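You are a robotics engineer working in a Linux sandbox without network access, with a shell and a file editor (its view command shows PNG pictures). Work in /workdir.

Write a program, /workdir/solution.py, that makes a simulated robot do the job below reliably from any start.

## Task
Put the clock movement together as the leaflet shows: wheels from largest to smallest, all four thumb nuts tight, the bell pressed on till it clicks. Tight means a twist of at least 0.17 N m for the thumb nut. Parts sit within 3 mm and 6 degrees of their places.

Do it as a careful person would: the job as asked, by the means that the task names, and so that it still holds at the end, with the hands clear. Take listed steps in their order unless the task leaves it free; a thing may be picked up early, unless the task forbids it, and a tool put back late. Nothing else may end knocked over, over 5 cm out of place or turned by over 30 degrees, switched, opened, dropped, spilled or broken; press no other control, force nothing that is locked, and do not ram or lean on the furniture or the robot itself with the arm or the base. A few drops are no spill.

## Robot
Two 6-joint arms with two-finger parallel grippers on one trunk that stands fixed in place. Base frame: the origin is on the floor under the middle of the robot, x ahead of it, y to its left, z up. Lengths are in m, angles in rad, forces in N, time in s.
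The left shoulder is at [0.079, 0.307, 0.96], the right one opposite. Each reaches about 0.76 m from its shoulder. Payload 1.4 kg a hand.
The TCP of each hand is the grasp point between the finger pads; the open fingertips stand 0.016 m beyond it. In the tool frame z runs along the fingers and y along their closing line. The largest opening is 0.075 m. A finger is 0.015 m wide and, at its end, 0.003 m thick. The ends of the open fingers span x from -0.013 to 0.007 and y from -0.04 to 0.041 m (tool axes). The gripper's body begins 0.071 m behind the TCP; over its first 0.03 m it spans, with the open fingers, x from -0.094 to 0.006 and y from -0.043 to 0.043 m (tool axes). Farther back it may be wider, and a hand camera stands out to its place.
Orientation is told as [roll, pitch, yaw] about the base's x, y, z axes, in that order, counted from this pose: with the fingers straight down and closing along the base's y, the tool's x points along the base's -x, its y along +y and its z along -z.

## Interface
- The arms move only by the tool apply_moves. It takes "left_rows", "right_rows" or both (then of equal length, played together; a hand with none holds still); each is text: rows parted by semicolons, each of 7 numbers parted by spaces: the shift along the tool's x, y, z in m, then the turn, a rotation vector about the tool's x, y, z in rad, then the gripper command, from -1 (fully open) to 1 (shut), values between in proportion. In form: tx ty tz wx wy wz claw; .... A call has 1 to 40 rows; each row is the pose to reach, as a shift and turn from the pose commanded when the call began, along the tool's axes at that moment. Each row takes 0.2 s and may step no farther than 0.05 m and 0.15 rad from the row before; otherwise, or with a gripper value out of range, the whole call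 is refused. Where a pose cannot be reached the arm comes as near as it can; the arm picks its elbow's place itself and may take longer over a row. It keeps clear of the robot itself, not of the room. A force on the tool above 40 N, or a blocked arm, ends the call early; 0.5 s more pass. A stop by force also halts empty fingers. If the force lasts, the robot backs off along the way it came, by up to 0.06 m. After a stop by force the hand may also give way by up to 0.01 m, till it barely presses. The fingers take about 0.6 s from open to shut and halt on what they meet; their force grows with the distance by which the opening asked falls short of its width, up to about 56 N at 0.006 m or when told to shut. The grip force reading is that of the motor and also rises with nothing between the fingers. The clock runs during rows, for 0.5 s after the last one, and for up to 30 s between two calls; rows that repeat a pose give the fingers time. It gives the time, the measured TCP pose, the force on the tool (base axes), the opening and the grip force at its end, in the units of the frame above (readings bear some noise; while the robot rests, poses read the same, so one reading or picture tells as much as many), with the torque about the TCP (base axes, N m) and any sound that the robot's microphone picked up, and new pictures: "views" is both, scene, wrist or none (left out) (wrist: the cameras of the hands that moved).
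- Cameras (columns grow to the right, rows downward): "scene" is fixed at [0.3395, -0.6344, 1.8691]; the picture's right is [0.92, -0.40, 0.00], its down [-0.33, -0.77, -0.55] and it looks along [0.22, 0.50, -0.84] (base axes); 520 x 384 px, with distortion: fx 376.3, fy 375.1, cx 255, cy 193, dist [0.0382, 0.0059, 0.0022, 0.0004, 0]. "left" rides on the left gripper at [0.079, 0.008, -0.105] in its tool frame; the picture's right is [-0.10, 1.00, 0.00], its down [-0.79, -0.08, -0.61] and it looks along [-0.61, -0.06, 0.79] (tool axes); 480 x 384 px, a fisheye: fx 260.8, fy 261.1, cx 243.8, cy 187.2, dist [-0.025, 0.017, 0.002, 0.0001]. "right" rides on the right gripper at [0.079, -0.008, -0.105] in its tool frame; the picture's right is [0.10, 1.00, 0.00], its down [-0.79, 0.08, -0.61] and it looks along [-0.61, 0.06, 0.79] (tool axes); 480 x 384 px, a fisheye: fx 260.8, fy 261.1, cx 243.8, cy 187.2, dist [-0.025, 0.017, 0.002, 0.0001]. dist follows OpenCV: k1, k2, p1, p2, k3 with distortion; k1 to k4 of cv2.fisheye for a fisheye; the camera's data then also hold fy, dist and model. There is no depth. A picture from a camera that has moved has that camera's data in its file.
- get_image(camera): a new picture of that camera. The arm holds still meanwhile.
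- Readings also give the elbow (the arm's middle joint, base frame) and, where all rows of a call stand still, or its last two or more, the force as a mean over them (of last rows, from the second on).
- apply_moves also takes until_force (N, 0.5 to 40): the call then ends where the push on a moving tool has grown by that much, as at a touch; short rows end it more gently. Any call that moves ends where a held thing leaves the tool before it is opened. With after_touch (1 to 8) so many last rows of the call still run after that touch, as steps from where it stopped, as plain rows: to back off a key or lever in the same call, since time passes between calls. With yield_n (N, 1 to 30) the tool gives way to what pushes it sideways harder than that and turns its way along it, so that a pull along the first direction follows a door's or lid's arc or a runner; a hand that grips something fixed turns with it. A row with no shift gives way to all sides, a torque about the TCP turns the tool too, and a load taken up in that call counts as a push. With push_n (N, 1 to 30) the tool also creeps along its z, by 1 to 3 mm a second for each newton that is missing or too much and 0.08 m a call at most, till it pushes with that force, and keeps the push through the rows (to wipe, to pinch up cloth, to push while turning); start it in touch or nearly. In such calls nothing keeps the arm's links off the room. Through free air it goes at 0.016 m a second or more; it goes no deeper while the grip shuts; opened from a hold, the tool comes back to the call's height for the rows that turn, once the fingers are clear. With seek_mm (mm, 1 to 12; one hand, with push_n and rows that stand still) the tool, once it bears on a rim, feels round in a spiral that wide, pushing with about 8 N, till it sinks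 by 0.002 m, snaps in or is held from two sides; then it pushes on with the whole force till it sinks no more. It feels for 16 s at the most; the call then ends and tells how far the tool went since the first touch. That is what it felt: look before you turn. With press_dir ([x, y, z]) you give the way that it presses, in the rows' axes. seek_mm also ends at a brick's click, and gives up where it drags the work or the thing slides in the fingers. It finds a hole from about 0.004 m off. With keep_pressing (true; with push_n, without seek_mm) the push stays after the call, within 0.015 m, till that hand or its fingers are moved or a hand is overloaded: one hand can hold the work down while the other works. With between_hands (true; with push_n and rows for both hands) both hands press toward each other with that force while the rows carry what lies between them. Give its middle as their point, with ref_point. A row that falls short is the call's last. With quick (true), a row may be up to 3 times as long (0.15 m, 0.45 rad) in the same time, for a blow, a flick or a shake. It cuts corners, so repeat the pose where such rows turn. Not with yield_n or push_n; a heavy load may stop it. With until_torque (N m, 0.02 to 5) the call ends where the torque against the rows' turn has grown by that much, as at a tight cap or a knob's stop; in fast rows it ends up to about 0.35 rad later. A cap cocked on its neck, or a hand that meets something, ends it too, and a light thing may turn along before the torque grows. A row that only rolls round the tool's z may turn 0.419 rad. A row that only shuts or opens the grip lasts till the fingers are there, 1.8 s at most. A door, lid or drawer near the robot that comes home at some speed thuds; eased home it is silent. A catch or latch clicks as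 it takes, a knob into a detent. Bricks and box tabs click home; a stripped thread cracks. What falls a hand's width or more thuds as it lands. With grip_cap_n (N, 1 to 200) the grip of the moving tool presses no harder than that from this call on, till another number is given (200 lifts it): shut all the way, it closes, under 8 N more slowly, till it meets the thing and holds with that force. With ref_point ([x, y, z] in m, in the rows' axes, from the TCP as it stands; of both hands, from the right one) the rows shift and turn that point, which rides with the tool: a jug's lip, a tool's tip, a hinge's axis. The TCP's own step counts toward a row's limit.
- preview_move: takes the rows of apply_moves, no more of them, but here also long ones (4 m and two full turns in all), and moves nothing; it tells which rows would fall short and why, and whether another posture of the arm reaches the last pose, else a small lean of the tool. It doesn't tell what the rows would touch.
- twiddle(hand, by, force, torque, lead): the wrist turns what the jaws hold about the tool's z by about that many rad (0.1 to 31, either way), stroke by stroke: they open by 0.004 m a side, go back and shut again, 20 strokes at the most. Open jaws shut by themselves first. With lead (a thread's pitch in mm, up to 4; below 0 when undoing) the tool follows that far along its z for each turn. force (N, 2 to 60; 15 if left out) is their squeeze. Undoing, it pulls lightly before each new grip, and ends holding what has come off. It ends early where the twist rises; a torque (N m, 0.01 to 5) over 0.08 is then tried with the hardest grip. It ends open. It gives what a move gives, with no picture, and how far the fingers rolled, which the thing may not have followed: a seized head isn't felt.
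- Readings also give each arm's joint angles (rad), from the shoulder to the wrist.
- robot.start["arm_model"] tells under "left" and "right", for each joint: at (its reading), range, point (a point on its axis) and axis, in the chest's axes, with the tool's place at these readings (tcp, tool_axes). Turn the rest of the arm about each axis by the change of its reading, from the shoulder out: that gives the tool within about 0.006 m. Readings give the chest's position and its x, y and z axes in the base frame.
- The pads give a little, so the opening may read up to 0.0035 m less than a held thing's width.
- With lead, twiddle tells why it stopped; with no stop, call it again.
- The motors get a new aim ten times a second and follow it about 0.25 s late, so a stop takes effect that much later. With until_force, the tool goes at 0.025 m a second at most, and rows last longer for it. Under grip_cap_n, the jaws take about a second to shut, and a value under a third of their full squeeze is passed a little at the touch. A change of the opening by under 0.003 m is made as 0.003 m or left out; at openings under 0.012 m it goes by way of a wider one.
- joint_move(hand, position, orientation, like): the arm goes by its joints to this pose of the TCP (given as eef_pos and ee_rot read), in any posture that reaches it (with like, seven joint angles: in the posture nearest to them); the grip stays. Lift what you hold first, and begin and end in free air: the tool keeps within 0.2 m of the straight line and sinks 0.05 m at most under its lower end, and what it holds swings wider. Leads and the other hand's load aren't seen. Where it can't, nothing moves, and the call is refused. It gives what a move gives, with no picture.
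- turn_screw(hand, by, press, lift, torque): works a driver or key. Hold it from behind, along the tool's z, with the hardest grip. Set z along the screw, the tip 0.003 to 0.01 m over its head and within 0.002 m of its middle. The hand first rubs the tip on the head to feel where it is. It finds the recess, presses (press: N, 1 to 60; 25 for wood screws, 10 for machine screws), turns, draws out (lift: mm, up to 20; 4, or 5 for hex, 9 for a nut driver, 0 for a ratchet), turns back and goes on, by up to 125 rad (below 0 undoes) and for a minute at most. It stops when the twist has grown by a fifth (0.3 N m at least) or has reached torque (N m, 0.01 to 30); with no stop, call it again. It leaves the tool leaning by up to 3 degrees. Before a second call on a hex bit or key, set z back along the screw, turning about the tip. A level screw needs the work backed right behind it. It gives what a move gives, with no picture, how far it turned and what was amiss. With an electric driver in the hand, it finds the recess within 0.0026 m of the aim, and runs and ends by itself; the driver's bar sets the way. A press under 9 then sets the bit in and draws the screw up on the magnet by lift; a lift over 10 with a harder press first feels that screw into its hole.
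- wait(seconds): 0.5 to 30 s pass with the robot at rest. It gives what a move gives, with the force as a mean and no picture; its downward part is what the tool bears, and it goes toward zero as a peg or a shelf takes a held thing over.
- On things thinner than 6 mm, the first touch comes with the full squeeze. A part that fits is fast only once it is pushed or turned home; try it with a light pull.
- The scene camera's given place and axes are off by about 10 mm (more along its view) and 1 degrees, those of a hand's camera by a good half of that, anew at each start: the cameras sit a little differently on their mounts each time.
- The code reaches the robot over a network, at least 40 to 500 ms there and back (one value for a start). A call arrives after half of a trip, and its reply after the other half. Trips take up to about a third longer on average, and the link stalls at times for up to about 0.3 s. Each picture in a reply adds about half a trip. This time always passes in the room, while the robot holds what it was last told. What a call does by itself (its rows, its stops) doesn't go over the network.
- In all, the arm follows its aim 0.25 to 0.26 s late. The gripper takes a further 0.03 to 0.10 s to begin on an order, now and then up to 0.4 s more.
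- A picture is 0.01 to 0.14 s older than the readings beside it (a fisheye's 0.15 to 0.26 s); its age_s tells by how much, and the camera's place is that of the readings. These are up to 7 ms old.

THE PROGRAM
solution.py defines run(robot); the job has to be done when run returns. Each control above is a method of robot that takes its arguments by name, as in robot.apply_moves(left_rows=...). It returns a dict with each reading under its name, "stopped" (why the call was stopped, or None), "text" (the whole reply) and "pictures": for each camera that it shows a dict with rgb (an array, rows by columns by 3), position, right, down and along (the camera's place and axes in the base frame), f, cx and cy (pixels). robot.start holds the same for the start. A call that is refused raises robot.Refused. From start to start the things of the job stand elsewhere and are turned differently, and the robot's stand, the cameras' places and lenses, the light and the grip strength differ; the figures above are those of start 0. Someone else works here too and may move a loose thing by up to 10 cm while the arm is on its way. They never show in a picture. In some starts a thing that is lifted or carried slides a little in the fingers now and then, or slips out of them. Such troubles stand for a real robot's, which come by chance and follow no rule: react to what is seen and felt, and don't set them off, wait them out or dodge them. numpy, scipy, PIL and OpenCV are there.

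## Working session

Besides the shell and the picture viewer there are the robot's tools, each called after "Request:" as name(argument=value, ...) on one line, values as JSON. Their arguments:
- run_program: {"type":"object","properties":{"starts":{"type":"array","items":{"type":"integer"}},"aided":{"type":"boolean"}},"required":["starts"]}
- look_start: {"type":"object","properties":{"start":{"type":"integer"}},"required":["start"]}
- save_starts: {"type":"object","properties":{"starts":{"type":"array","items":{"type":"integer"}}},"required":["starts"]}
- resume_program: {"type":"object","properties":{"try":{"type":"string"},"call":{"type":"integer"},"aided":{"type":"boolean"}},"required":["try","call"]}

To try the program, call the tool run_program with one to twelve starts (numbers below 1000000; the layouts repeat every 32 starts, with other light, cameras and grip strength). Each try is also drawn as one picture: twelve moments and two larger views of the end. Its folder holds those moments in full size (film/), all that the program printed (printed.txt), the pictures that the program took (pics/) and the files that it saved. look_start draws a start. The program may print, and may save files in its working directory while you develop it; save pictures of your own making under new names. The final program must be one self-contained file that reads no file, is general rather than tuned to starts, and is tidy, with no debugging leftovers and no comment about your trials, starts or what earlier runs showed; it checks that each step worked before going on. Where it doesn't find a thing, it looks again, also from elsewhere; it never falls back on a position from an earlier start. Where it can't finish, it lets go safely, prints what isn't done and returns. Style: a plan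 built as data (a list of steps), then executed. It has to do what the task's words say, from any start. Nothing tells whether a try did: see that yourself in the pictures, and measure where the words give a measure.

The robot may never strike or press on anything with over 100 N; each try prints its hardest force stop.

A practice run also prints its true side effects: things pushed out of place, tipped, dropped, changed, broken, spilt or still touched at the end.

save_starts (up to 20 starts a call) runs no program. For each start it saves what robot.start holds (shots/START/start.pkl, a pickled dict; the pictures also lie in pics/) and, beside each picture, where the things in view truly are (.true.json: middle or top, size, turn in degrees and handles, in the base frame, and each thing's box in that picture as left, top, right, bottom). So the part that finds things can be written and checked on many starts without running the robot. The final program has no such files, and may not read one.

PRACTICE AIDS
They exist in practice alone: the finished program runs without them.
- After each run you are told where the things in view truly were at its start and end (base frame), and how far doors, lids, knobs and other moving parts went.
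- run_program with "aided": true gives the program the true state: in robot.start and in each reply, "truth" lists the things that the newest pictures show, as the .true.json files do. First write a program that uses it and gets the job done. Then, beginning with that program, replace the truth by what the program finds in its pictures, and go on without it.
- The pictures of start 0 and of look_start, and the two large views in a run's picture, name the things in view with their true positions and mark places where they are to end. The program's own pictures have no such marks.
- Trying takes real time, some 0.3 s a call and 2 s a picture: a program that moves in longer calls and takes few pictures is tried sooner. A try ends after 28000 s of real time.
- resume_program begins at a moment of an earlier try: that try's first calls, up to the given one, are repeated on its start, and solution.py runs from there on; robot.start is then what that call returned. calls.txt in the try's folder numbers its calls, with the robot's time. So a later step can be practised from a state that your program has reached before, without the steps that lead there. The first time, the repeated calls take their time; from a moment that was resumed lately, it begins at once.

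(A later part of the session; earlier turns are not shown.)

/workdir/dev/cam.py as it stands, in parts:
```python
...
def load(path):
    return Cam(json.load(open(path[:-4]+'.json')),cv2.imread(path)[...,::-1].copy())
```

```bash
cd /workdir/runs; for s in 12 24 23; do echo "## $s"; grep -E "^(TRY|=====|SLIP|  MOVED)" 011_start$s/log.txt | sed 's/  */ /g' | cut -c1-150; done; echo; grep -v "^  look" 011_start8/log.txt | sed -n '9,40p' | sed 's/  */ /g' | cut -c1-200
```

```text
## 12
===== spring barrel [ 12.8 8. 7.98 -35.71 20.3 10.32]
TRY spring 0 (0, 0) aimed [-0.25 0.27] end [ 0.18 0.03 -5.93] IN dF -0.9 [(2, [0.817, 0.859])]
===== large wheel [ 12.41 8. 17.28 -47.84 22.63 7.55]
SLIPPED [([0.46, 0.424, 0.788], -111.0, 0, [0.768, 0.808])]
SLIPPED [([0.46, 0.424, 0.788], -111.0, 0, [0.768, 0.808])]
TRY large 0 (0, 0) aimed [-0.2 0.47] end [ 1.31 -0.2 -7.11] IN dF 1.6 [(2, [0.818, 0.859])]
===== middle wheel [ 10.44 8. -2.62 -118.73 24.95 7.2 ]
TRY middle 0 (0, 0) aimed [-0.13 0.58] end [ 0.71 0.58 -5.51] IN dF 0.4 [(2, [0.817, 0.859])]
===== small wheel [ 12.41 8. -13.19 -42.13 29.68 8.57]
TRY small 0 (0, 0) aimed [-0.13 0.09] end [ 0.2 -0.03 -4.81] IN dF -0.3 [(1, [0.818, 0.859])]
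===== blued pillar [ 12.8 8. 21.85 -26.49 22.68 9.89]
TRY blued 0 (0, 0) aimed [-0.38 -0.05] end [ 0.66 -0.1 -8.48] IN dF -0.1 [(1, [0.839, 0.881])]
===== blued pillar [ 12.8 8. 14.4 -42.08 20.81 9.86]
 MOVED IN HAND
TRY blued 0 (0, 0) aimed [-0.24 -0.43] end [-1.86 -0.97 -6.47] IN dF 1.2 [(2, [0.841, 0.883])]
===== blued pillar [ 12.8 8. 5.12 -35.65 19.5 8.37]
 MOVED IN HAND
TRY blued 0 (0, 0) aimed [ 1.92 -0.09] end [ 0.52 0.48 -9.05] IN dF 0.2 [(1, [0.837, 0.879])]
 MOVED IN HAND
===== blued pillar [ 12.8 8. -5.91 -21.6 25.61 10.21]
TRY blued 0 (0, 0) aimed [0. 0.06] end [1.71 0.2 5.05] OUT dF 5.6 [(0, [0.847, 0.889])]
TRY blued 1 (0, 0) aimed [0.12 0.3 ] end [ 2.73 -0.14 5.48] OUT dF 7.5 [(1, [0.847, 0.889])]
TRY blued 2 (1.8, 0) aimed [0.46 0.19] end [3.79 0.16 5.3 ] OUT dF 4.1 [(1, [0.847, 0.889])]
TRY blued 3 (-1.8, 0) aimed [ 0.08 -0.55] end [ 0.43 -0.77 5.47] OUT dF 3.5 [(0, [0.847, 0.889])]
TRY blued 4 (0, 1.5) aimed [-0.14 -0. ] end [2.03 1.18 5.1 ] OUT dF 5.1 [(1, [0.847, 0.889])]
TRY blued 5 (0, -1.5) aimed [ 0.38 -0.24] end [ 2.03 -2.14 5.31] OUT dF 4.1 [(0, [0.847, 0.889])]
TRY blued 6 (3.5, 0) aimed [-0.08 -0.12] end [4.8 0.38 5.33] OUT dF 5.4 [(1, [0.847, 0.889])]
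TRY blued 7 (-3.5, 0) aimed [-0.09 -0.47] end [-2.08 0.64 -7.2 ] IN dF 0.9 [(1, [0.835, 0.877])]
 MOVED IN HAND
## 24
===== spring barrel [ 11.45 17. -3.54 -39.59 19.27 9.94]
TRY spring 0 (0, 0) aimed [-0.41 1.09] end [ 0.39 -0.43 -10.4 ] IN dF 0.8 [(1, [0.813, 0.854])]
===== large wheel [ 12.8 8. 9.64 -40.51 22.03 7.68]
TRY large 0 (0, 0) aimed [-0.03 0.25] end [-1.14 0.09 -1.67] OUT dF 2.0 [(1, [0.825, 0.866])]
TRY large 1 (0, 0) aimed [ 0.26 -0.05] end [ 1.99 -0.17 -6.25] IN dF 1.5 [(1, [0.82, 0.86])]
===== middle wheel [ 11.62 8. -15.68 -82.98 25.51 8.5 ]
TRY middle 0 (0, 0) aimed [0.3 0.44] end [ 0.22 -0.32 -4.51] IN dF 0.9 [(1, [0.819, 0.86])]
===== small wheel [ 12.01 8. -25.53 -9.58 29.67 8.93]
TRY small 0 (0, 0) aimed [ 0.5 -0.68] end [ 0.96 0.03 -7.01] IN dF -0.4 [(1, [0.818, 0.858])]
===== blued pillar [ 12.8 8. 8.42 -43.59 20.73 7.9 ]
TRY blued 0 (0, 0) aimed [ 0.05 -0.45] end [ 1.02 -0.88 -4.27] IN dF -1.1 [(1, [0.844, 0.886])]
===== blued pillar [ 10.55 23. -3.76 -43.97 23.53 9.88]
TRY blued 0 (0, 0) aimed [0.3 0.43] end [-0.21 -0.54 -5.17] IN dF -2.1 [(1, [0.843, 0.885])]
===== blued pillar [ 10.55 23. -15.92 -35.89 23.92 9.07]
TRY blued 0 (0, 0) aimed [0.4 0.27] end [-0.67 0.56 -9.04] IN dF 2.6 [(1, [0.839, 0.881])]
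===== blued pillar [ 12.8 8. -26.9 -33.53 25.6 10.23]
TRY blued 0 (0, 0) aimed [ 0.26 -0.37] end [ 0.62 0.11 -8.7 ] IN dF 0.2 [(1, [0.84, 0.882])]
## 23
===== spring barrel [ 12.8 8. -3.5 -39.41 20.34 10.28]
TRY spring 0 (0, 0) aimed [ 0.32 -0.35] end [ 0.15 -0.22 -7.36] IN dF 0.8 [(3, [0.814, 0.857])]
===== large wheel [ 11.91 8. 8.06 -72.09 22. 6.9 ]
TRY large 0 (0, 0) aimed [-0.01 0.28] end [ 0.93 0.45 -6.03] IN dF -0.5 [(1, [0.82, 0.861])]
===== middle wheel [ 10.84 8. -13.78 29.06 25.59 8.82]
TRY middle 0 (0, 0) aimed [ 0.04 -0.45] end [ 0.45 -1.99 2.85] OUT dF 6.0 [(1, [0.824, 0.866])]
TRY middle 1 (0, 0) aimed [-0.21 -0.26] end [-0.81 1.27 -7.85] IN dF 0.3 [(1, [0.814, 0.855])]
===== small wheel [ 11.79 8. -21.81 -46.7 29.59 5.99]
TRY small 0 (0, 0) aimed [-0.9 -0.07] end [-0.69 -0.31 -5.7 ] IN dF 1.1 [(1, [0.816, 0.857])]
===== blued pillar [ 11.9 14. 5.32 -46.29 22.59 10.2 ]
TRY blued 0 (0, 0) aimed [0.08 0.25] end [-0.25 0.16 -6.82] IN dF -0.2 [(1, [0.84, 0.882])]
===== blued pillar [ 12.8 8. -4.86 -34.13 23.59 10.16]
TRY blued 0 (0, 0) aimed [0.23 0.24] end [ 0.5 0.1 -4.56] IN dF 0.0 [(1, [0.843, 0.886])]
===== blued pillar [ 12.8 8. -14.5 -39.07 22.54 10.01]
TRY blued 0 (0, 0) aimed [ 0.63 -0.11] end [-1.03 -0.47 -5.95] IN dF -0.5 [(1, [0.84, 0.882])]
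===== blued pillar [ 12.8 8. -23.13 -52.32 25.83 9.93]
TRY blued 0 (0, 0) aimed [-0.27 0.33] end [-2.58 -0.3 -6.45] IN dF 0.5 [(1, [0.838, 0.88])]

offsets [ 0.9 4.49 -7.05 7.91 0.35 -3.6 ]
===== spring barrel [ 12.8 8. -0.25 -29.91 20.34 9.8 ]
settle 10 err [-3.75 0.43 1.71] lag [ 0. 2. -3. 3. 1. -0.] F [3.1, 0.1, 0.7] M [-0.05, 0.0, 0.01] open 0.034 0.0 
settle 11 err [-1.36 0.09 1.39] lag [ 0. -4. 9. -3. -0. 1.] F [1.4, 0.0, 0.3] M [0.03, 0.0, 0.01] open 0.034 0.0 
settle 12 err [-2.06 -0.62 0.33] lag [ 1. 1. -2. 2. -2. 0.] F [-3.2, 0.3, -0.3] M [-0.02, 0.01, 0.0] open 0.034 0.1 
settle 13 err [-1.51 -0.89 0.17] lag [ 3. -2. 3. -3. -0. 2.] F [2.3, 0.3, -1.4] M [0.0, 0.0, -0.04] open 0.034 0.1 
settle 14 err [-2.9 0. -1.78] lag [ 2. -4. -1. -5. 0. 2.] F [-0.9, -0.5, -0.4] M [-0.02, -0.01, 0.02] open 0.034 0.0 
grip 15 err [-2.6 -0.43 -1.33] lag [ 2. -4. 0. -5. 2. 2.] F [-1.3, -0.3, -0.2] M [0.01, 0.03, 0.03] open 0.0134 58.2 
in hand [-4.33 0.42 10.5 ] [-0.13 0. -0.99]
 held 0.58 0.58 foot [-0.3 0.13 1.14] turn -0.8110439543293162
lift 16 err [0. 0. 0.] lag [ 0. -21. -15. 6. 0. 3.] F [-3.3, 0.6, -2.1] M [0.0, -0.05, 0.0] open 0.0134 57.9 
 held 0.61 0.61 foot [0.12 0.06 0.93] turn -1.6601798390965499
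in hand [-3.67 0.19 9.02] [-0.09 0. -1. ] est [540.44 297.84 822.8 ] [([0.544, 0.297, 0.824], -91.0, 2, [0.803, 0.845])]
settle 17 err [ 20.36 -11.77 -11.03] lag [ 1. 23. -94. 159. -3. 1.] F [-12.6, 7.0, -5.6] M [-0.23, -0.39, 0.02] open 0.0134 57.4 
 held 0.42 0.44 foot [ 0.21 -0.26 0.97] turn -1.7993218967054474
settle 18 err [ 16.14 -6.01 -13.81] lag [0. 0. 0. 0. 0. 0.] F [-2.6, 1.6, -1.3] M [-0.03, -0.05, 0.02] open 0.0134 58.8 stopped in row 4 (left hand): the force on the tool passed its limit at 40 N (th
 held 0.44 0.45 foot [-0.35 0.01 1.06] turn -1.1279936671029192
 miss [23.11 -0.19 0. ] height -1.6164043349339297
settle 19 err [ 15.83 -1.63 -11.83] lag [0. 0. 0. 0. 0. 0.] F [-3.7, 2.9, 2.1] M [-0.01, 0.08, -0.01] open 0.0134 57.9 stopped in row 8 (left hand): the force on the tool passed its limit at 40 N (the
 held 0.35 0.46 foot [-0.95 0.29 1.56] turn 0.08451788111865075
 MOVED IN HAND
 miss [13.34 1.44 0. ] height -1.2506547816573121
settle 20 err [ 16.72 -7.35 -12.21] lag [0. 0. 0. 0. 0. 0.] F [1.6, -0.8, 0.6] M [0.02, 0.05, -0.02] open 0.0134 58.1 stopped in row 8 (left hand): the force on the tool passed its limit at 40 N (the 
 held 0.46 0.47 foot [-0.35 0.04 0.68] turn -0.6521606398148871
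 miss [14.07 -5.13 0. ] height -0.6939775932761627
settle 21 err [ 8.96 -1.89 -14.08] lag [0. 0. 0. 0. 0. 0.] F [2.2, -2.1, 1.5] M [0.0, 0.05, -0.02] open 0.0134 57.4 stopped in row 7 (left hand): the force on the tool passed its limit at 40 N (the re
 held 0.47 0.47 foot [-0.23 0.11 0.42] turn -0.39142380074130917
 miss [10.52 -3.15 0. ] height -1.1768428512749507
```

```bash
cd /workdir/dev; python3 - <<'E'
import pickle
from core import *
np.set_printoptions(precision=3,suppress=True)
L=pickle.load(open('../runs/011_start8/log.pkl','rb'))
for i in (17,18): print(L[i][2]['text'][:600].split('time')[0],L[i][2]['left_joint angles'])
print([j['range'] for j in L[0][2]['arm_model']['left']['joints']] if 'joints' in L[0][2]['arm_model']['left'] else L[0][2]['arm_model']['left'])
E
awk '/=====/{n++} n==8' ../runs/011_start12/log.txt | grep -v "^  look\|trim\|^settle" | sed 's/  */ /g' | cut -c1-170 | head -42
```

```text
 [0.529, 1.143, 0.0, 0.464, 1.236, 1.581, -0.073]
 [0.525, 1.147, 0.0, 0.511, 1.218, 1.58, -0.08]
{'at': [-0.62692, 0.08954, 0.0, 1.7291, 1.32488, 1.56975, -0.63181], 'range': [[-2.58309, 3.01942], [-1.53589, 2.05949], [0.0, 0.0], [0.03491, 3.05433], [-1.53589, 1.53589], [0.03491, 3.10669], [-2.05949, 2.05949]], 'point': [[0.06, 0.3, -0.0409], [0.0762, 0.3117, 0.0], [0.0762, 0.3117, 0.0], [0.0953, 0.3256, 0.2629], [0.2996, 0.4736, 0.261], [0.3315, 0.4967, 0.1869], [0.2994, 0.4734, 0.1517]], 'axis': [[0.0, 0.0, -1.0], [-0.5867, 0.8098, 0.0], [0.0, 0.0, 0.0], [-0.5867, 0.8098, 0.0], [-0.5867, 0.8098, 0.0], [0.8098, 0.5867, -0.002], [0.0009, 0.0021, 1.0]], 'slides': [False, False, False, False, False, False, False], 'tcp': [0.2553, 0.4734, 0.0207], 'tool_axes': [[-1.0, 0.0049, 0.0009], [0.0049, 1.0, -0.0021], [-0.0009, -0.0021, -1.0]]}
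===== blued pillar [ 12.8 8. -5.91 -21.6 25.61 10.21]
grip 196 err [ 0.59 -0.23 0.15] lag [-27. -15. -4. 22. -1. -9.] F [-0.9, 1.0, 0.5] M [-0.01, 0.01, 0.06] open 0.0138 50.1 {'hardest press of base, trunk or arm so far': '
in hand [-0.77 0.21 11.56] [-0.14 0.01 -0.99]
 held 0.64 0.66 foot [ 1.04 -0.16 -0.39] turn -0.9798440159780893
lift 197 err [0. 0. 0.] lag [-31. -21. -18. 27. -3. -12.] F [0.1, 0.4, -1.1] M [0.03, -0.02, 0.02] open 0.0138 50.0 {'hardest press of base, trunk or arm so far': '46 N',
 held 0.67 0.69 foot [ 0.11 -0.13 -0.73] turn 0.8657283438794925
in hand [-1.35 -0.15 12.29] [-0.13 -0. -0.99] est [319.74 273.05 833.53] [([0.324, 0.271, 0.834], -115.0, 1, [0.813, 0.855])]
 held 0.64 0.63 foot [ 0.49 -0.24 -0.47] turn 0.21751396618073113
 held 0.64 0.65 foot [ 0.24 -0.11 -0.38] turn 0.5532378767513004
 miss [-1.44 1.28 0. ] height 11.357419034790372
 held 0.67 0.68 foot [ 0.3 -0.16 -0.07] turn -0.022158419703852853
 seen [0.03 0.06 0. ]
 nod [ 1.61 -0.19 4.88] dq [-1. 14. 4. -4. -1. 1.] lag2 26 dF 3.7
 nod [1.59 0.16 4.68] dq [-0. 17. 1. -2. -1. -1.] lag2 29 dF 3.7
 nod [ 1.48 -0.18 4.48] dq [-1. 22. -7. 6. 0. 1.] lag2 30 dF 3.6
 nod [ 1.57 -0.13 4.38] dq [-1. 20. -4. 2. -1. 1.] lag2 38 dF 5.6
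 held 0.59 0.60 foot [ 0.97 -0.47 -0.58] turn -1.8981061741917253
TRY blued 0 (0, 0) aimed [0. 0.06] end [1.71 0.2 5.05] OUT dF 5.6 [(0, [0.847, 0.889])]
 held 0.65 0.66 foot [ 0.43 -0.23 -0.3 ] turn 0.2339351700111739
 miss [ 0.73 -0.15 0. ] height 8.216226722966846
 held 0.69 0.70 foot [ 0.26 -0.14 -0.33] turn 0.3209642636368999
 seen [0.22 0.24 0. ]
 nod [2.29 0.96 5.03] dq [ 1. 10. 3. -5. -0. 1.] lag2 25 dF 2.0
 nod [2.26 0.15 4.76] dq [-2. 15. -4. 1. -3. -2.] lag2 26 dF 4.5
 nod [2.35 0.18 4.66] dq [-1. 16. -4. 1. -3. -2.] lag2 32 dF 5.0
 nod [2.45 0.22 4.55] dq [-1. 16. -5. 1. -3. -1.] lag2 37 dF 7.5
 held 0.57 0.59 foot [ 0.38 -0.15 -0.13] turn 0.4802762511056969
TRY blued 1 (0, 0) aimed [0.12 0.3 ] end [ 2.73 -0.14 5.48] OUT dF 7.5 [(1, [0.847, 0.889])]
 held 0.62 0.62 foot [ 0.37 -0.13 -0.06] turn 0.48771860479769386
 miss [-0.13 -0.7 0. ] height 5.914069445881576
 held 0.66 0.67 foot [ 0.81 -0.37 -0.52] turn -0.7745086154545414
 seen [0.5 0.01 0. ]
 nod [1.71 0.34 5.14] dq [ 0. 1. 2. -1. 0. 0.] lag2 19 dF 1.6
 nod [1.72 0.5 4.84] dq [ 1. 5. -3. 3. 0. 1.] lag2 21 dF 2.1
 nod [1.83 0.76 4.84] dq [ 2. 5. -4. 4. 0. -0.] lag2 27 dF 3.3
 nod [1.6 0.09 4.46] dq [ 0. 9. -9. 8. 0. -0.] lag2 29 dF 4.1
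 held 0.63 0.62 foot [ 0.52 -0.21 -0.24] turn 0.15983838288580476
TRY blued 2 (1.8, 0) aimed [0.46 0.19] end [3.79 0.16 5.3 ] OUT dF 4.1 [(1, [0.847, 0.889])]
 held 0.59 0.61 foot [ 0.76 -0.33 -0.46] turn -0.8621410937531375
 miss [-0.13 -0.54 0. ] height 8.180480539853207
 nod [ 1.84 -0.5 5. ] dq [ 0. 7. 2. -3. 0. 0.] lag2 23 dF 0.1
 nod [ 1.88 -0.07 5. ] dq [ 1. 7. 2. -3. 1. 1.] lag2 29 dF 1.0
```

```bash
cd /workdir; ls; wc -l src/*.py dev/*.py; cat src/10_math.py src/20_shapes.py
```

```text
dev
pics
runs
shots
solution.py
src
start0
tmp
   122 src/10_math.py
   190 src/20_shapes.py
   153 src/30_vision.py
   138 src/40_belief.py
    48 src/45_sight.py
   129 src/50_arm.py
    41 dev/arm0.py
    24 dev/ba0.py
    57 dev/ba1.py
    48 dev/ba2.py
    13 dev/ba3.py
    21 dev/cam.py
   780 dev/core.py
     8 dev/crop.py
    11 dev/data.py
    29 dev/e1.py
    21 dev/e2.py
    25 dev/e3.py
    34 dev/e4.py
    32 dev/e5.py
    30 dev/explib.py
    18 dev/f1.py
    82 dev/fit0.py
    52 dev/kin.py
    19 dev/kin0.py
    21 dev/lay.py
    11 dev/mont.py
    15 dev/plot.py
    13 dev/t1.py
    22 dev/t2.py
    25 dev/t3.py
    19 dev/t4.py
    26 dev/t5.py
    22 dev/t6.py
    11 dev/t7.py
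    62 dev/t8.py
    18 dev/t9.py
    19 dev/u1.py
    10 dev/u2.py
    54 dev/u3.py
    21 dev/u4.py
     8 dev/u5.py
    14 dev/v1.py
    14 dev/viz.py
    24 dev/x1.py
    25 dev/x2.py
    10 dev/x3.py
   166 dev/xlib.py
  2755 total
"""Puts the clock movement together.

The hand cameras fit outline models of the parts to their pictures. One Kalman filter holds the places of the parts
together with the errors of the arms' joint readings, so every move is aimed at what was last seen.
"""
import math
from dataclasses import dataclass, field

import cv2
import numpy as np
from scipy.spatial.transform import Rotation

MM = 0.001
DEG = math.pi / 180
BENCH = 0.76
UP = np.array([0.0, 0.0, 1.0])


class Trouble(Exception):
    """A step did not work."""


# ---------------------------------------------------------------- poses (4 x 4 matrices)

def spin(vector):
    return cv2.Rodrigues(np.asarray(vector, float))[0]


def pose(place=(0, 0, 0), axes=None):
    out = np.eye(4)
    out[:3, 3] = place
    if axes is not None:
        out[:3, :3] = axes
    return out


def upright(x, y, z, yaw=0.0):
    return pose((x, y, z), spin(UP * yaw))


def inverse(a):
    return pose(-a[:3, :3].T @ a[:3, 3], a[:3, :3].T)


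def nudged(a, step):
    """The pose after a shift and a turn along its own axes."""
    return a @ pose(step[:3], spin(step[3:]))


def step_between(a, b):
    turn = a[:3, :3].T @ b[:3, :3]
    sine = np.array([turn[2, 1] - turn[1, 2], turn[0, 2] - turn[2, 0], turn[1, 0] - turn[0, 1]]) / 2
    small = np.trace(turn) > 2.9999
    return np.r_[a[:3, :3].T @ (b[:3, 3] - a[:3, 3]), sine if small else Rotation.from_matrix(turn).as_rotvec()]


def shifted(a, by):
    return pose(a[:3, 3] + by, a[:3, :3])


def carried(a, points):
    return points @ a[:3, :3].T + a[:3, 3]


def yaw_of(a):
    return math.atan2(a[1, 0], a[0, 0])


def wrapped(angle, period=2 * math.pi):
    return (angle + period / 2) % period - period / 2


def unit(vectors):
    return vectors / (np.linalg.norm(vectors, axis=-1, keepdims=True) + 1e-12)


def spread(flat, height, lean, yaw):
    """Standard deviations of a pose, given in mm and degrees."""
    return np.array([flat * MM, flat * MM, height * MM, lean * DEG, lean * DEG, yaw * DEG])


# ---------------------------------------------------------------- the arms' kinematics

DOWN = np.diag([-1.0, 1.0, -1.0])
SHOULDER = {'left': np.array([0.06, 0.3, 0.96]), 'right': np.array([0.06, -0.3, 0.96])}
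JOINT_AXES = np.array([[0, 0, 1], [0, 1, 0], [0, 1, 0], [0, 1, 0], [1, 0, 0], [0, 0, 1]], float)
LINKS = np.array([[0.02, 0, 0], [0, 0, 0.264], [-0.06, 0, 0.245], [0, 0, 0.074], [0, 0, 0], [0.044, 0, 0.1663]])
JOINT_LOW = np.array([-2.58, -1.536, 0.035, -1.536, -1.536, -2.059])
JOINT_HIGH = np.array([2.58, 2.059, 3.054, 1.536, 1.536, 2.059])


def tool_pose(side, joints):
    place, axes = SHOULDER[side], np.eye(3)
    for angle, axis, link in zip(joints, JOINT_AXES, LINKS):
        axes = axes @ spin(axis * angle)
        place = place + axes @ link
    return pose(place, axes)


def joints_for(side, tool):
    """The joint angles for a tool pose, and the length by which the arm could stretch farther."""
    axes = tool[:3, :3]
    wrist = tool[:3, 3] - axes @ LINKS[5] - SHOULDER[side]
    swing = math.atan2(wrist[1], wrist[0])
    local = spin(-UP * swing) @ axes
    pitch = math.atan2(local[0, 2], local[2, 2]) % (2 * math.pi)
    out = math.hypot(wrist[0], wrist[1]) - LINKS[0, 0] - LINKS[3, 2] * math.sin(pitch)
    rise = wrist[2] - LINKS[3, 2] * math.cos(pitch)
    upper, fore, span = LINKS[1, 2], math.hypot(LINKS[2, 0], LINKS[2, 2]), math.hypot(out, rise)
    bend = math.acos(min(1, max(-1, (span ** 2 - upper ** 2 - fore ** 2) / (2 * upper * fore))))
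    shoulder = math.atan2(out, rise) - math.atan2(fore * math.sin(bend), upper + fore * math.cos(bend))
    elbow = bend + math.atan2(-LINKS[2, 0], LINKS[2, 2])
    joints = [swing, shoulder, elbow, pitch - shoulder - elbow, -math.asin(min(1, max(-1, local[1, 2]))),
              math.atan2(local[1, 0], local[1, 1])]
    return np.array(joints), upper + fore - span


def hand_pose(place, heading, tilt):
    """The tool at a place, its fingers closing level and leaning from straight down toward the heading."""
    return pose(place, spin(UP * heading) @ spin((0, -tilt, 0)) @ DOWN)


# ---------------------------------------------------------------- shapes of the things (mm, from the middle of the foot)

# How the inside of an edge differs from its outside, as weights on the logarithms of red, green and blue.
DARK, SOOT, GREY, BLUE, BRASS, GREEN, COPPER, ANY = range(8)
TONES = np.array([[-.5, -.4, -.1], [-.9, 0, .25], [-.8, 0, .9], [0, -1, 1], [.2, .7, -.8], [-1, .7, .1], [.4, -.4, -.6]],
                 np.float32)


@dataclass
class Edge:
    points: np.ndarray
    along: np.ndarray
    inward: np.ndarray
    tone: int
    weight: float = 1.0
    bulge: float = 0.0
    facing: int = 0


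@dataclass
class Solid:
    """An upright cylinder (depth None) or box."""
    radius: float
    low: float
    high: float
    at: tuple = (0, 0)
    depth: float = None

    def distance(self, points):
        x, y, z = np.moveaxis(points / MM, -1, 0)
        x, y = x - self.at[0], y - self.at[1]
        if self.depth is None:
            side = np.hypot(x, y) - self.radius
        else:
            side = np.maximum(abs(x) - self.radius, abs(y) - self.depth)
        return np.maximum(side, np.maximum(self.low - z, z - self.high)) * MM

    def hides(self, eye, points):
        start, way = points / MM - [*self.at, 0], (eye - points) / MM + 1e-9
        ends = [((self.low - start[:, 2]) / way[:, 2], (self.high - start[:, 2]) / way[:, 2])]
        if self.depth is None:
            a, b = (way[:, :2] ** 2).sum(1), (way[:, :2] * start[:, :2]).sum(1)
            root = np.sqrt(np.maximum(0, b * b - a * ((start[:, :2] ** 2).sum(1) - self.radius ** 2)))
            ends.append(((-b - root) / a, (-b + root) / a))
        else:
            ends += [((-half - start[:, k]) / way[:, k], (half - start[:, k]) / way[:, k])
                     for k, half in enumerate((self.radius, self.depth))]
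        enter, leave = np.min(ends, 1).max(0).clip(0), np.max(ends, 1).min(0).clip(None, 1)
        return (leave - enter) * np.linalg.norm(way, axis=1) > 1.0


def ring(radius, z, tone, at=(0, 0), weight=1.0, hollow=False, facing=0):
    """A level circle; with facing 1 only the half toward the eye counts, with -1 only the other."""
    count = int(np.clip(radius * 2.4, 8, 40))
    angles = np.arange(count) * 2 * math.pi / count
    out = np.c_[np.cos(angles), np.sin(angles), np.zeros(count)]
    return [Edge(out * radius + [*at, z], np.cross(UP, out) * 2 * math.pi * radius / count, out if hollow else -out, tone, weight,
                 facing=facing)]


def line(a, b, inward, tone, weight=1.0, bulge=0.0, pitch=6):
    a, b = np.array(a, float), np.array(b, float)
    count = max(1, round(np.linalg.norm(b - a) / pitch))
    points = a + (b - a) * ((np.arange(count) + 0.5) / count)[:, None]
    return [Edge(points, np.tile((b - a) / count, (count, 1)), np.tile(inward, (count, 1)), tone, weight, bulge)]


def oblong(half_x, half_y, z, tone, at=(0, 0), weight=1.0, hollow=False):
    corners = np.array([[1, 1, 0], [-1, 1, 0], [-1, -1, 0], [1, -1, 0]]) * [half_x, half_y, 0] + [*at, z]
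    sides = []
    for a, b in zip(corners, np.roll(corners, -1, 0)):
        way = unit(b - a)
        sides += line(a + 2 * way, b - 2 * way, np.cross(UP, way) * (-1 if hollow else 1), tone, weight)
    return [Edge(*(np.vstack([getattr(side, name) for side in sides]) for name in ('points', 'along', 'inward')), tone, weight)]


def rod(radius, low, high, tone, at=(0, 0), weight=1.0):
    """The two outlines of an upright cylinder; where they lie depends on the view."""
    left, right = (line((*at, low), (*at, high), np.array([side, 0, 0]), tone, pitch=4.5)[0] for side in (1, -1))
    return [Edge(*(np.vstack([getattr(left, name), getattr(right, name)]) for name in ('points', 'along', 'inward')),
                 tone, weight, radius)]


def ball(radius, z, tone, at=(0, 0), weight=1.0):
    """The outline of a ball: a circle that faces the eye."""
    edge = ring(radius, z, tone)[0]
    return [Edge(np.tile([*at, z], (len(edge.points), 1)), edge.along, edge.inward, tone, weight, -radius)]


class Shape:
    def __init__(self, edges, solids, round_=True, needs=0.47):
        self.edges, self.solids, self.round, self.needs = edges, solids, round_, needs
        self.points, self.along = (np.vstack([getattr(edge, name) for edge in edges]) * MM for name in ('points', 'along'))
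        self.inward = np.vstack([edge.inward for edge in edges]).astype(float)
        self.group = np.concatenate([[k] * len(edge.points) for k, edge in enumerate(edges)])
        self.tone, self.weight, self.bulge, self.facing = (np.array([getattr(edge, name) for edge in edges])[self.group]
                                                           for name in ('tone', 'weight', 'bulge', 'facing'))

    def seen_from(self, eye):
        """Points on the edges, the ways along and inward from them, and which of them are hidden by the thing itself."""
        along, inward = self.along.copy(), self.inward.copy()
        view = unit(eye - self.points)
        side = unit(np.cross(UP, view))
        over = np.cross(view, side)
        curved, balls = self.bulge != 0, self.bulge < 0
        inward[curved] = (side * inward[:, :1] + over * inward[:, 1:2])[curved]
        along[balls] = (side * along[:, :1] + over * along[:, 1:2])[balls]
        points = self.points - inward * abs(self.bulge)[:, None] * MM
        return points, along, inward, self.hides(eye, points) | (self.facing * (inward * view).sum(1) > 0)

    def hides(self, eye, points):
        return np.any([solid.hides(eye, points) for solid in self.solids] + [np.zeros(len(points), bool)], 0)

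    def distance(self, points):
        return np.min([solid.distance(points) for solid in self.solids], 0)


PLATE_TOP, PIN_TOP, STUD_TOP = 31, 64.5, 87
WHEEL_HEIGHT, HUB_RADIUS, PILLAR_HEIGHT, NUT_HEIGHT, NUT_RADIUS = 40, 7.1, 42, 14, 12.6
FRONT_SHEET, POST_TOP, POST_RADIUS, POST_PIN_TOP, BELL_HEIGHT = 3, 23, 6.5, 33, 28
BAIZE = 8
STUDS = [(60, 39), (-60, 39), (-60, -39), (60, -39)]
PINS = [(-35.9, -2), (-4.35, 10.6), (18.25, -9.7), (39.05, 6.5)]
WHEEL_PEGS = [(-28.1, 30.4), (-105.2, 30.4), (44.8, 30.4), (107.9, 30.4)]
PILLAR_PEGS = [(-85.1, -37.6), (-29.1, -37.6), (26.9, -37.6), (82.9, -37.6)]


def wheel(radius, z, tone, edges=(), solids=()):
    top = ring(HUB_RADIUS, WHEEL_HEIGHT, GREY) + ring(1.6, WHEEL_HEIGHT, DARK, weight=3)
    return Shape(top + ring(radius, z, tone) + list(edges),
                 [Solid(HUB_RADIUS - 1.2, 0, WHEEL_HEIGHT - 0.2), Solid(radius - 1, z - 3, z - 0.3), *solids])


FOOT = ring(6.4, 1.6, DARK, facing=1)
BACK_PLATE = Shape(
    oblong(72.3, 51.5, PLATE_TOP, BRASS)
    + [edge for at in STUDS for edge in rod(3.05, 75, 84, GREY, at, 1.5) + ring(3.05, 74.2, GREY, at, 0.7, facing=1)
       + ring(2.6, 87.7, GREY, at, 0.7, facing=-1) + rod(2.5, PLATE_TOP + 2, 72, ANY, at, 0.2)]
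    + [edge for at in PINS for edge in ball(2.05, 65.1, GREY, at, 1.2)],
    [Solid(82, 0, 24, depth=60), Solid(71.8, 0, PLATE_TOP - 0.3, depth=51)]
    + [Solid(2.2, 0, STUD_TOP, at) for at in STUDS] + [Solid(1.2, 0, PIN_TOP - 2, at) for at in PINS], False)
FRONT_PLATE = Shape(
    oblong(72.9, 51.6, FRONT_SHEET, BRASS)
    + [edge for x in (-32.3, 32.3) for edge in oblong(24.4, 27.9, FRONT_SHEET, BRASS, (x, 0), hollow=True)]
    + [edge for at in STUDS for edge in ring(2.9, FRONT_SHEET, DARK, at)]
    + rod(POST_RADIUS, FRONT_SHEET + 2, POST_TOP - 1, ANY, weight=0.4) + ball(2.5, 32.5, GREY),
    [Solid(71.5, 0, FRONT_SHEET - 0.3, (0, y), 11) for y in (-39.7, 39.7)]
    + [Solid(6.5, 0, FRONT_SHEET - 0.3, (x, 0), 28) for x in (-65, 0, 65)]
    + [Solid(POST_RADIUS - 0.5, 0, POST_TOP), Solid(1.8, 0, POST_PIN_TOP - 3)], False)
TRAY = Shape(oblong(123.1, 54.7, BAIZE, GREEN), [Solid(128, 0, BAIZE - 0.3, depth=60)], False, 0.6)
WHEELS = [wheel(25.4, 4.6, BRASS, ring(21.7, 17.2, BRASS), [Solid(21.2, 0, 16.9)]),
          wheel(23, 20.1, BRASS, ring(15.6, 20.1, BRASS, hollow=True)),
          wheel(18.3, 23.1, BRASS, ring(12, 23.1, BRASS, hollow=True) + FOOT),
          wheel(13.2, 27.4, GREY, ring(8.7, 27.4, GREY, hollow=True, weight=0.5) + FOOT)]
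PILLAR = Shape(ring(7.8, 42.3, BLUE, facing=-1) + ring(3.25, 41, DARK) + ring(7.6, 0.5, DARK, facing=1)
               + rod(5.7, 10, 14, DARK) + rod(6.6, 19, 23, DARK) + rod(5.7, 28, 32, DARK),
               [Solid(5.3, 0, 40.5), Solid(7.2, 0, 3), Solid(7.2, 38, 40.5)])
NUT = Shape(ring(NUT_RADIUS, NUT_HEIGHT, GREY) + ring(2.6, NUT_HEIGHT, DARK, weight=2), [Solid(NUT_RADIUS - 0.5, 0, NUT_HEIGHT - 0.2)])
BELL = Shape(ring(21.8, 0.7, COPPER) + ring(7.5, 25.4, ANY, weight=0.5), [Solid(21, 1, 4), Solid(17, 0, 10), Solid(6, 0, BELL_HEIGHT - 3.5)])

# A finger's outline in the tool frame, y counted from its pad: the back edge, the end, then the outer edge.
FINGER = np.array([[-62.5, 3, -50], [-9.1, -0.2, 12.4], [5.3, 0.15, 16], [5.4, 2.85, 16], [6.2, 7.5, -12.1], [6.3, 23.4, -50]])
FINGER_PARTS = [np.vstack([FINGER[1:5], [[-30, 1, -12], [6.2, 0, -12]]]),
                np.vstack([FINGER[[0, 4, 5]], [[-30, 1, -12], [6.2, 0, -12], [6.3, 2, -62], [6.3, 24, -62]]])]


def hand_points(opening):
    """Points on the fingers, on the gripper's body and round the camera, in the tool frame."""
    finger = []
    for z in (16, 12, 8, 4, 0, -5, -10, -16, -23, -31, -40, -50, -60):
        rear, thick = np.interp(z, (-60, 12.4, 16), (-71, -9.1, 3)), np.interp(z, (-60, -50, -12, 16), (24, 23.4, 7.5, 2.9))
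        for part in np.linspace(0, 1, 3 + int((6 - rear) / 5)):
            finger += [(6 + (rear - 6) * part, y, z) for y in (0, thick + (3 - thick) * part)]
    finger = np.array(finger) + [0, opening / MM / 2, 0]
    body = [(x, y, z) for x in np.linspace(-94, 6, 8) for y in np.linspace(-43, 43, 7) for z in (-71, -100)]
    camera = [(79 + x, y, -105 + z) for x in (-22, 0, 22) for y in (-30, -10, 10, 30) for z in (-22, 0, 16)]
    return np.vstack([finger, finger * [1, -1, 1], body, camera]) * MM


def fingers(opening):
    edges = []
    for side in (1, -1):
        corners = (FINGER + [0, opening / MM / 2, 0]) * [1, side, 1]
        parts = [(0.25, 0.95, (1, side, -1)), (0.1, 0.9, (0, side, -1)), (0.1, 0.9, (-1, 0, -1)),
                 (0.05, 0.95, (0, -side, 0)), (0.05, 0.75, (0, -side, 0))]
        for a, b, (first, last, inward) in zip(corners, corners[1:], parts):
            edges += line(a + (b - a) * first, a + (b - a) * last, unit(np.array(inward, float)), SOOT, pitch=4)
    return Shape(edges, [], False)
```

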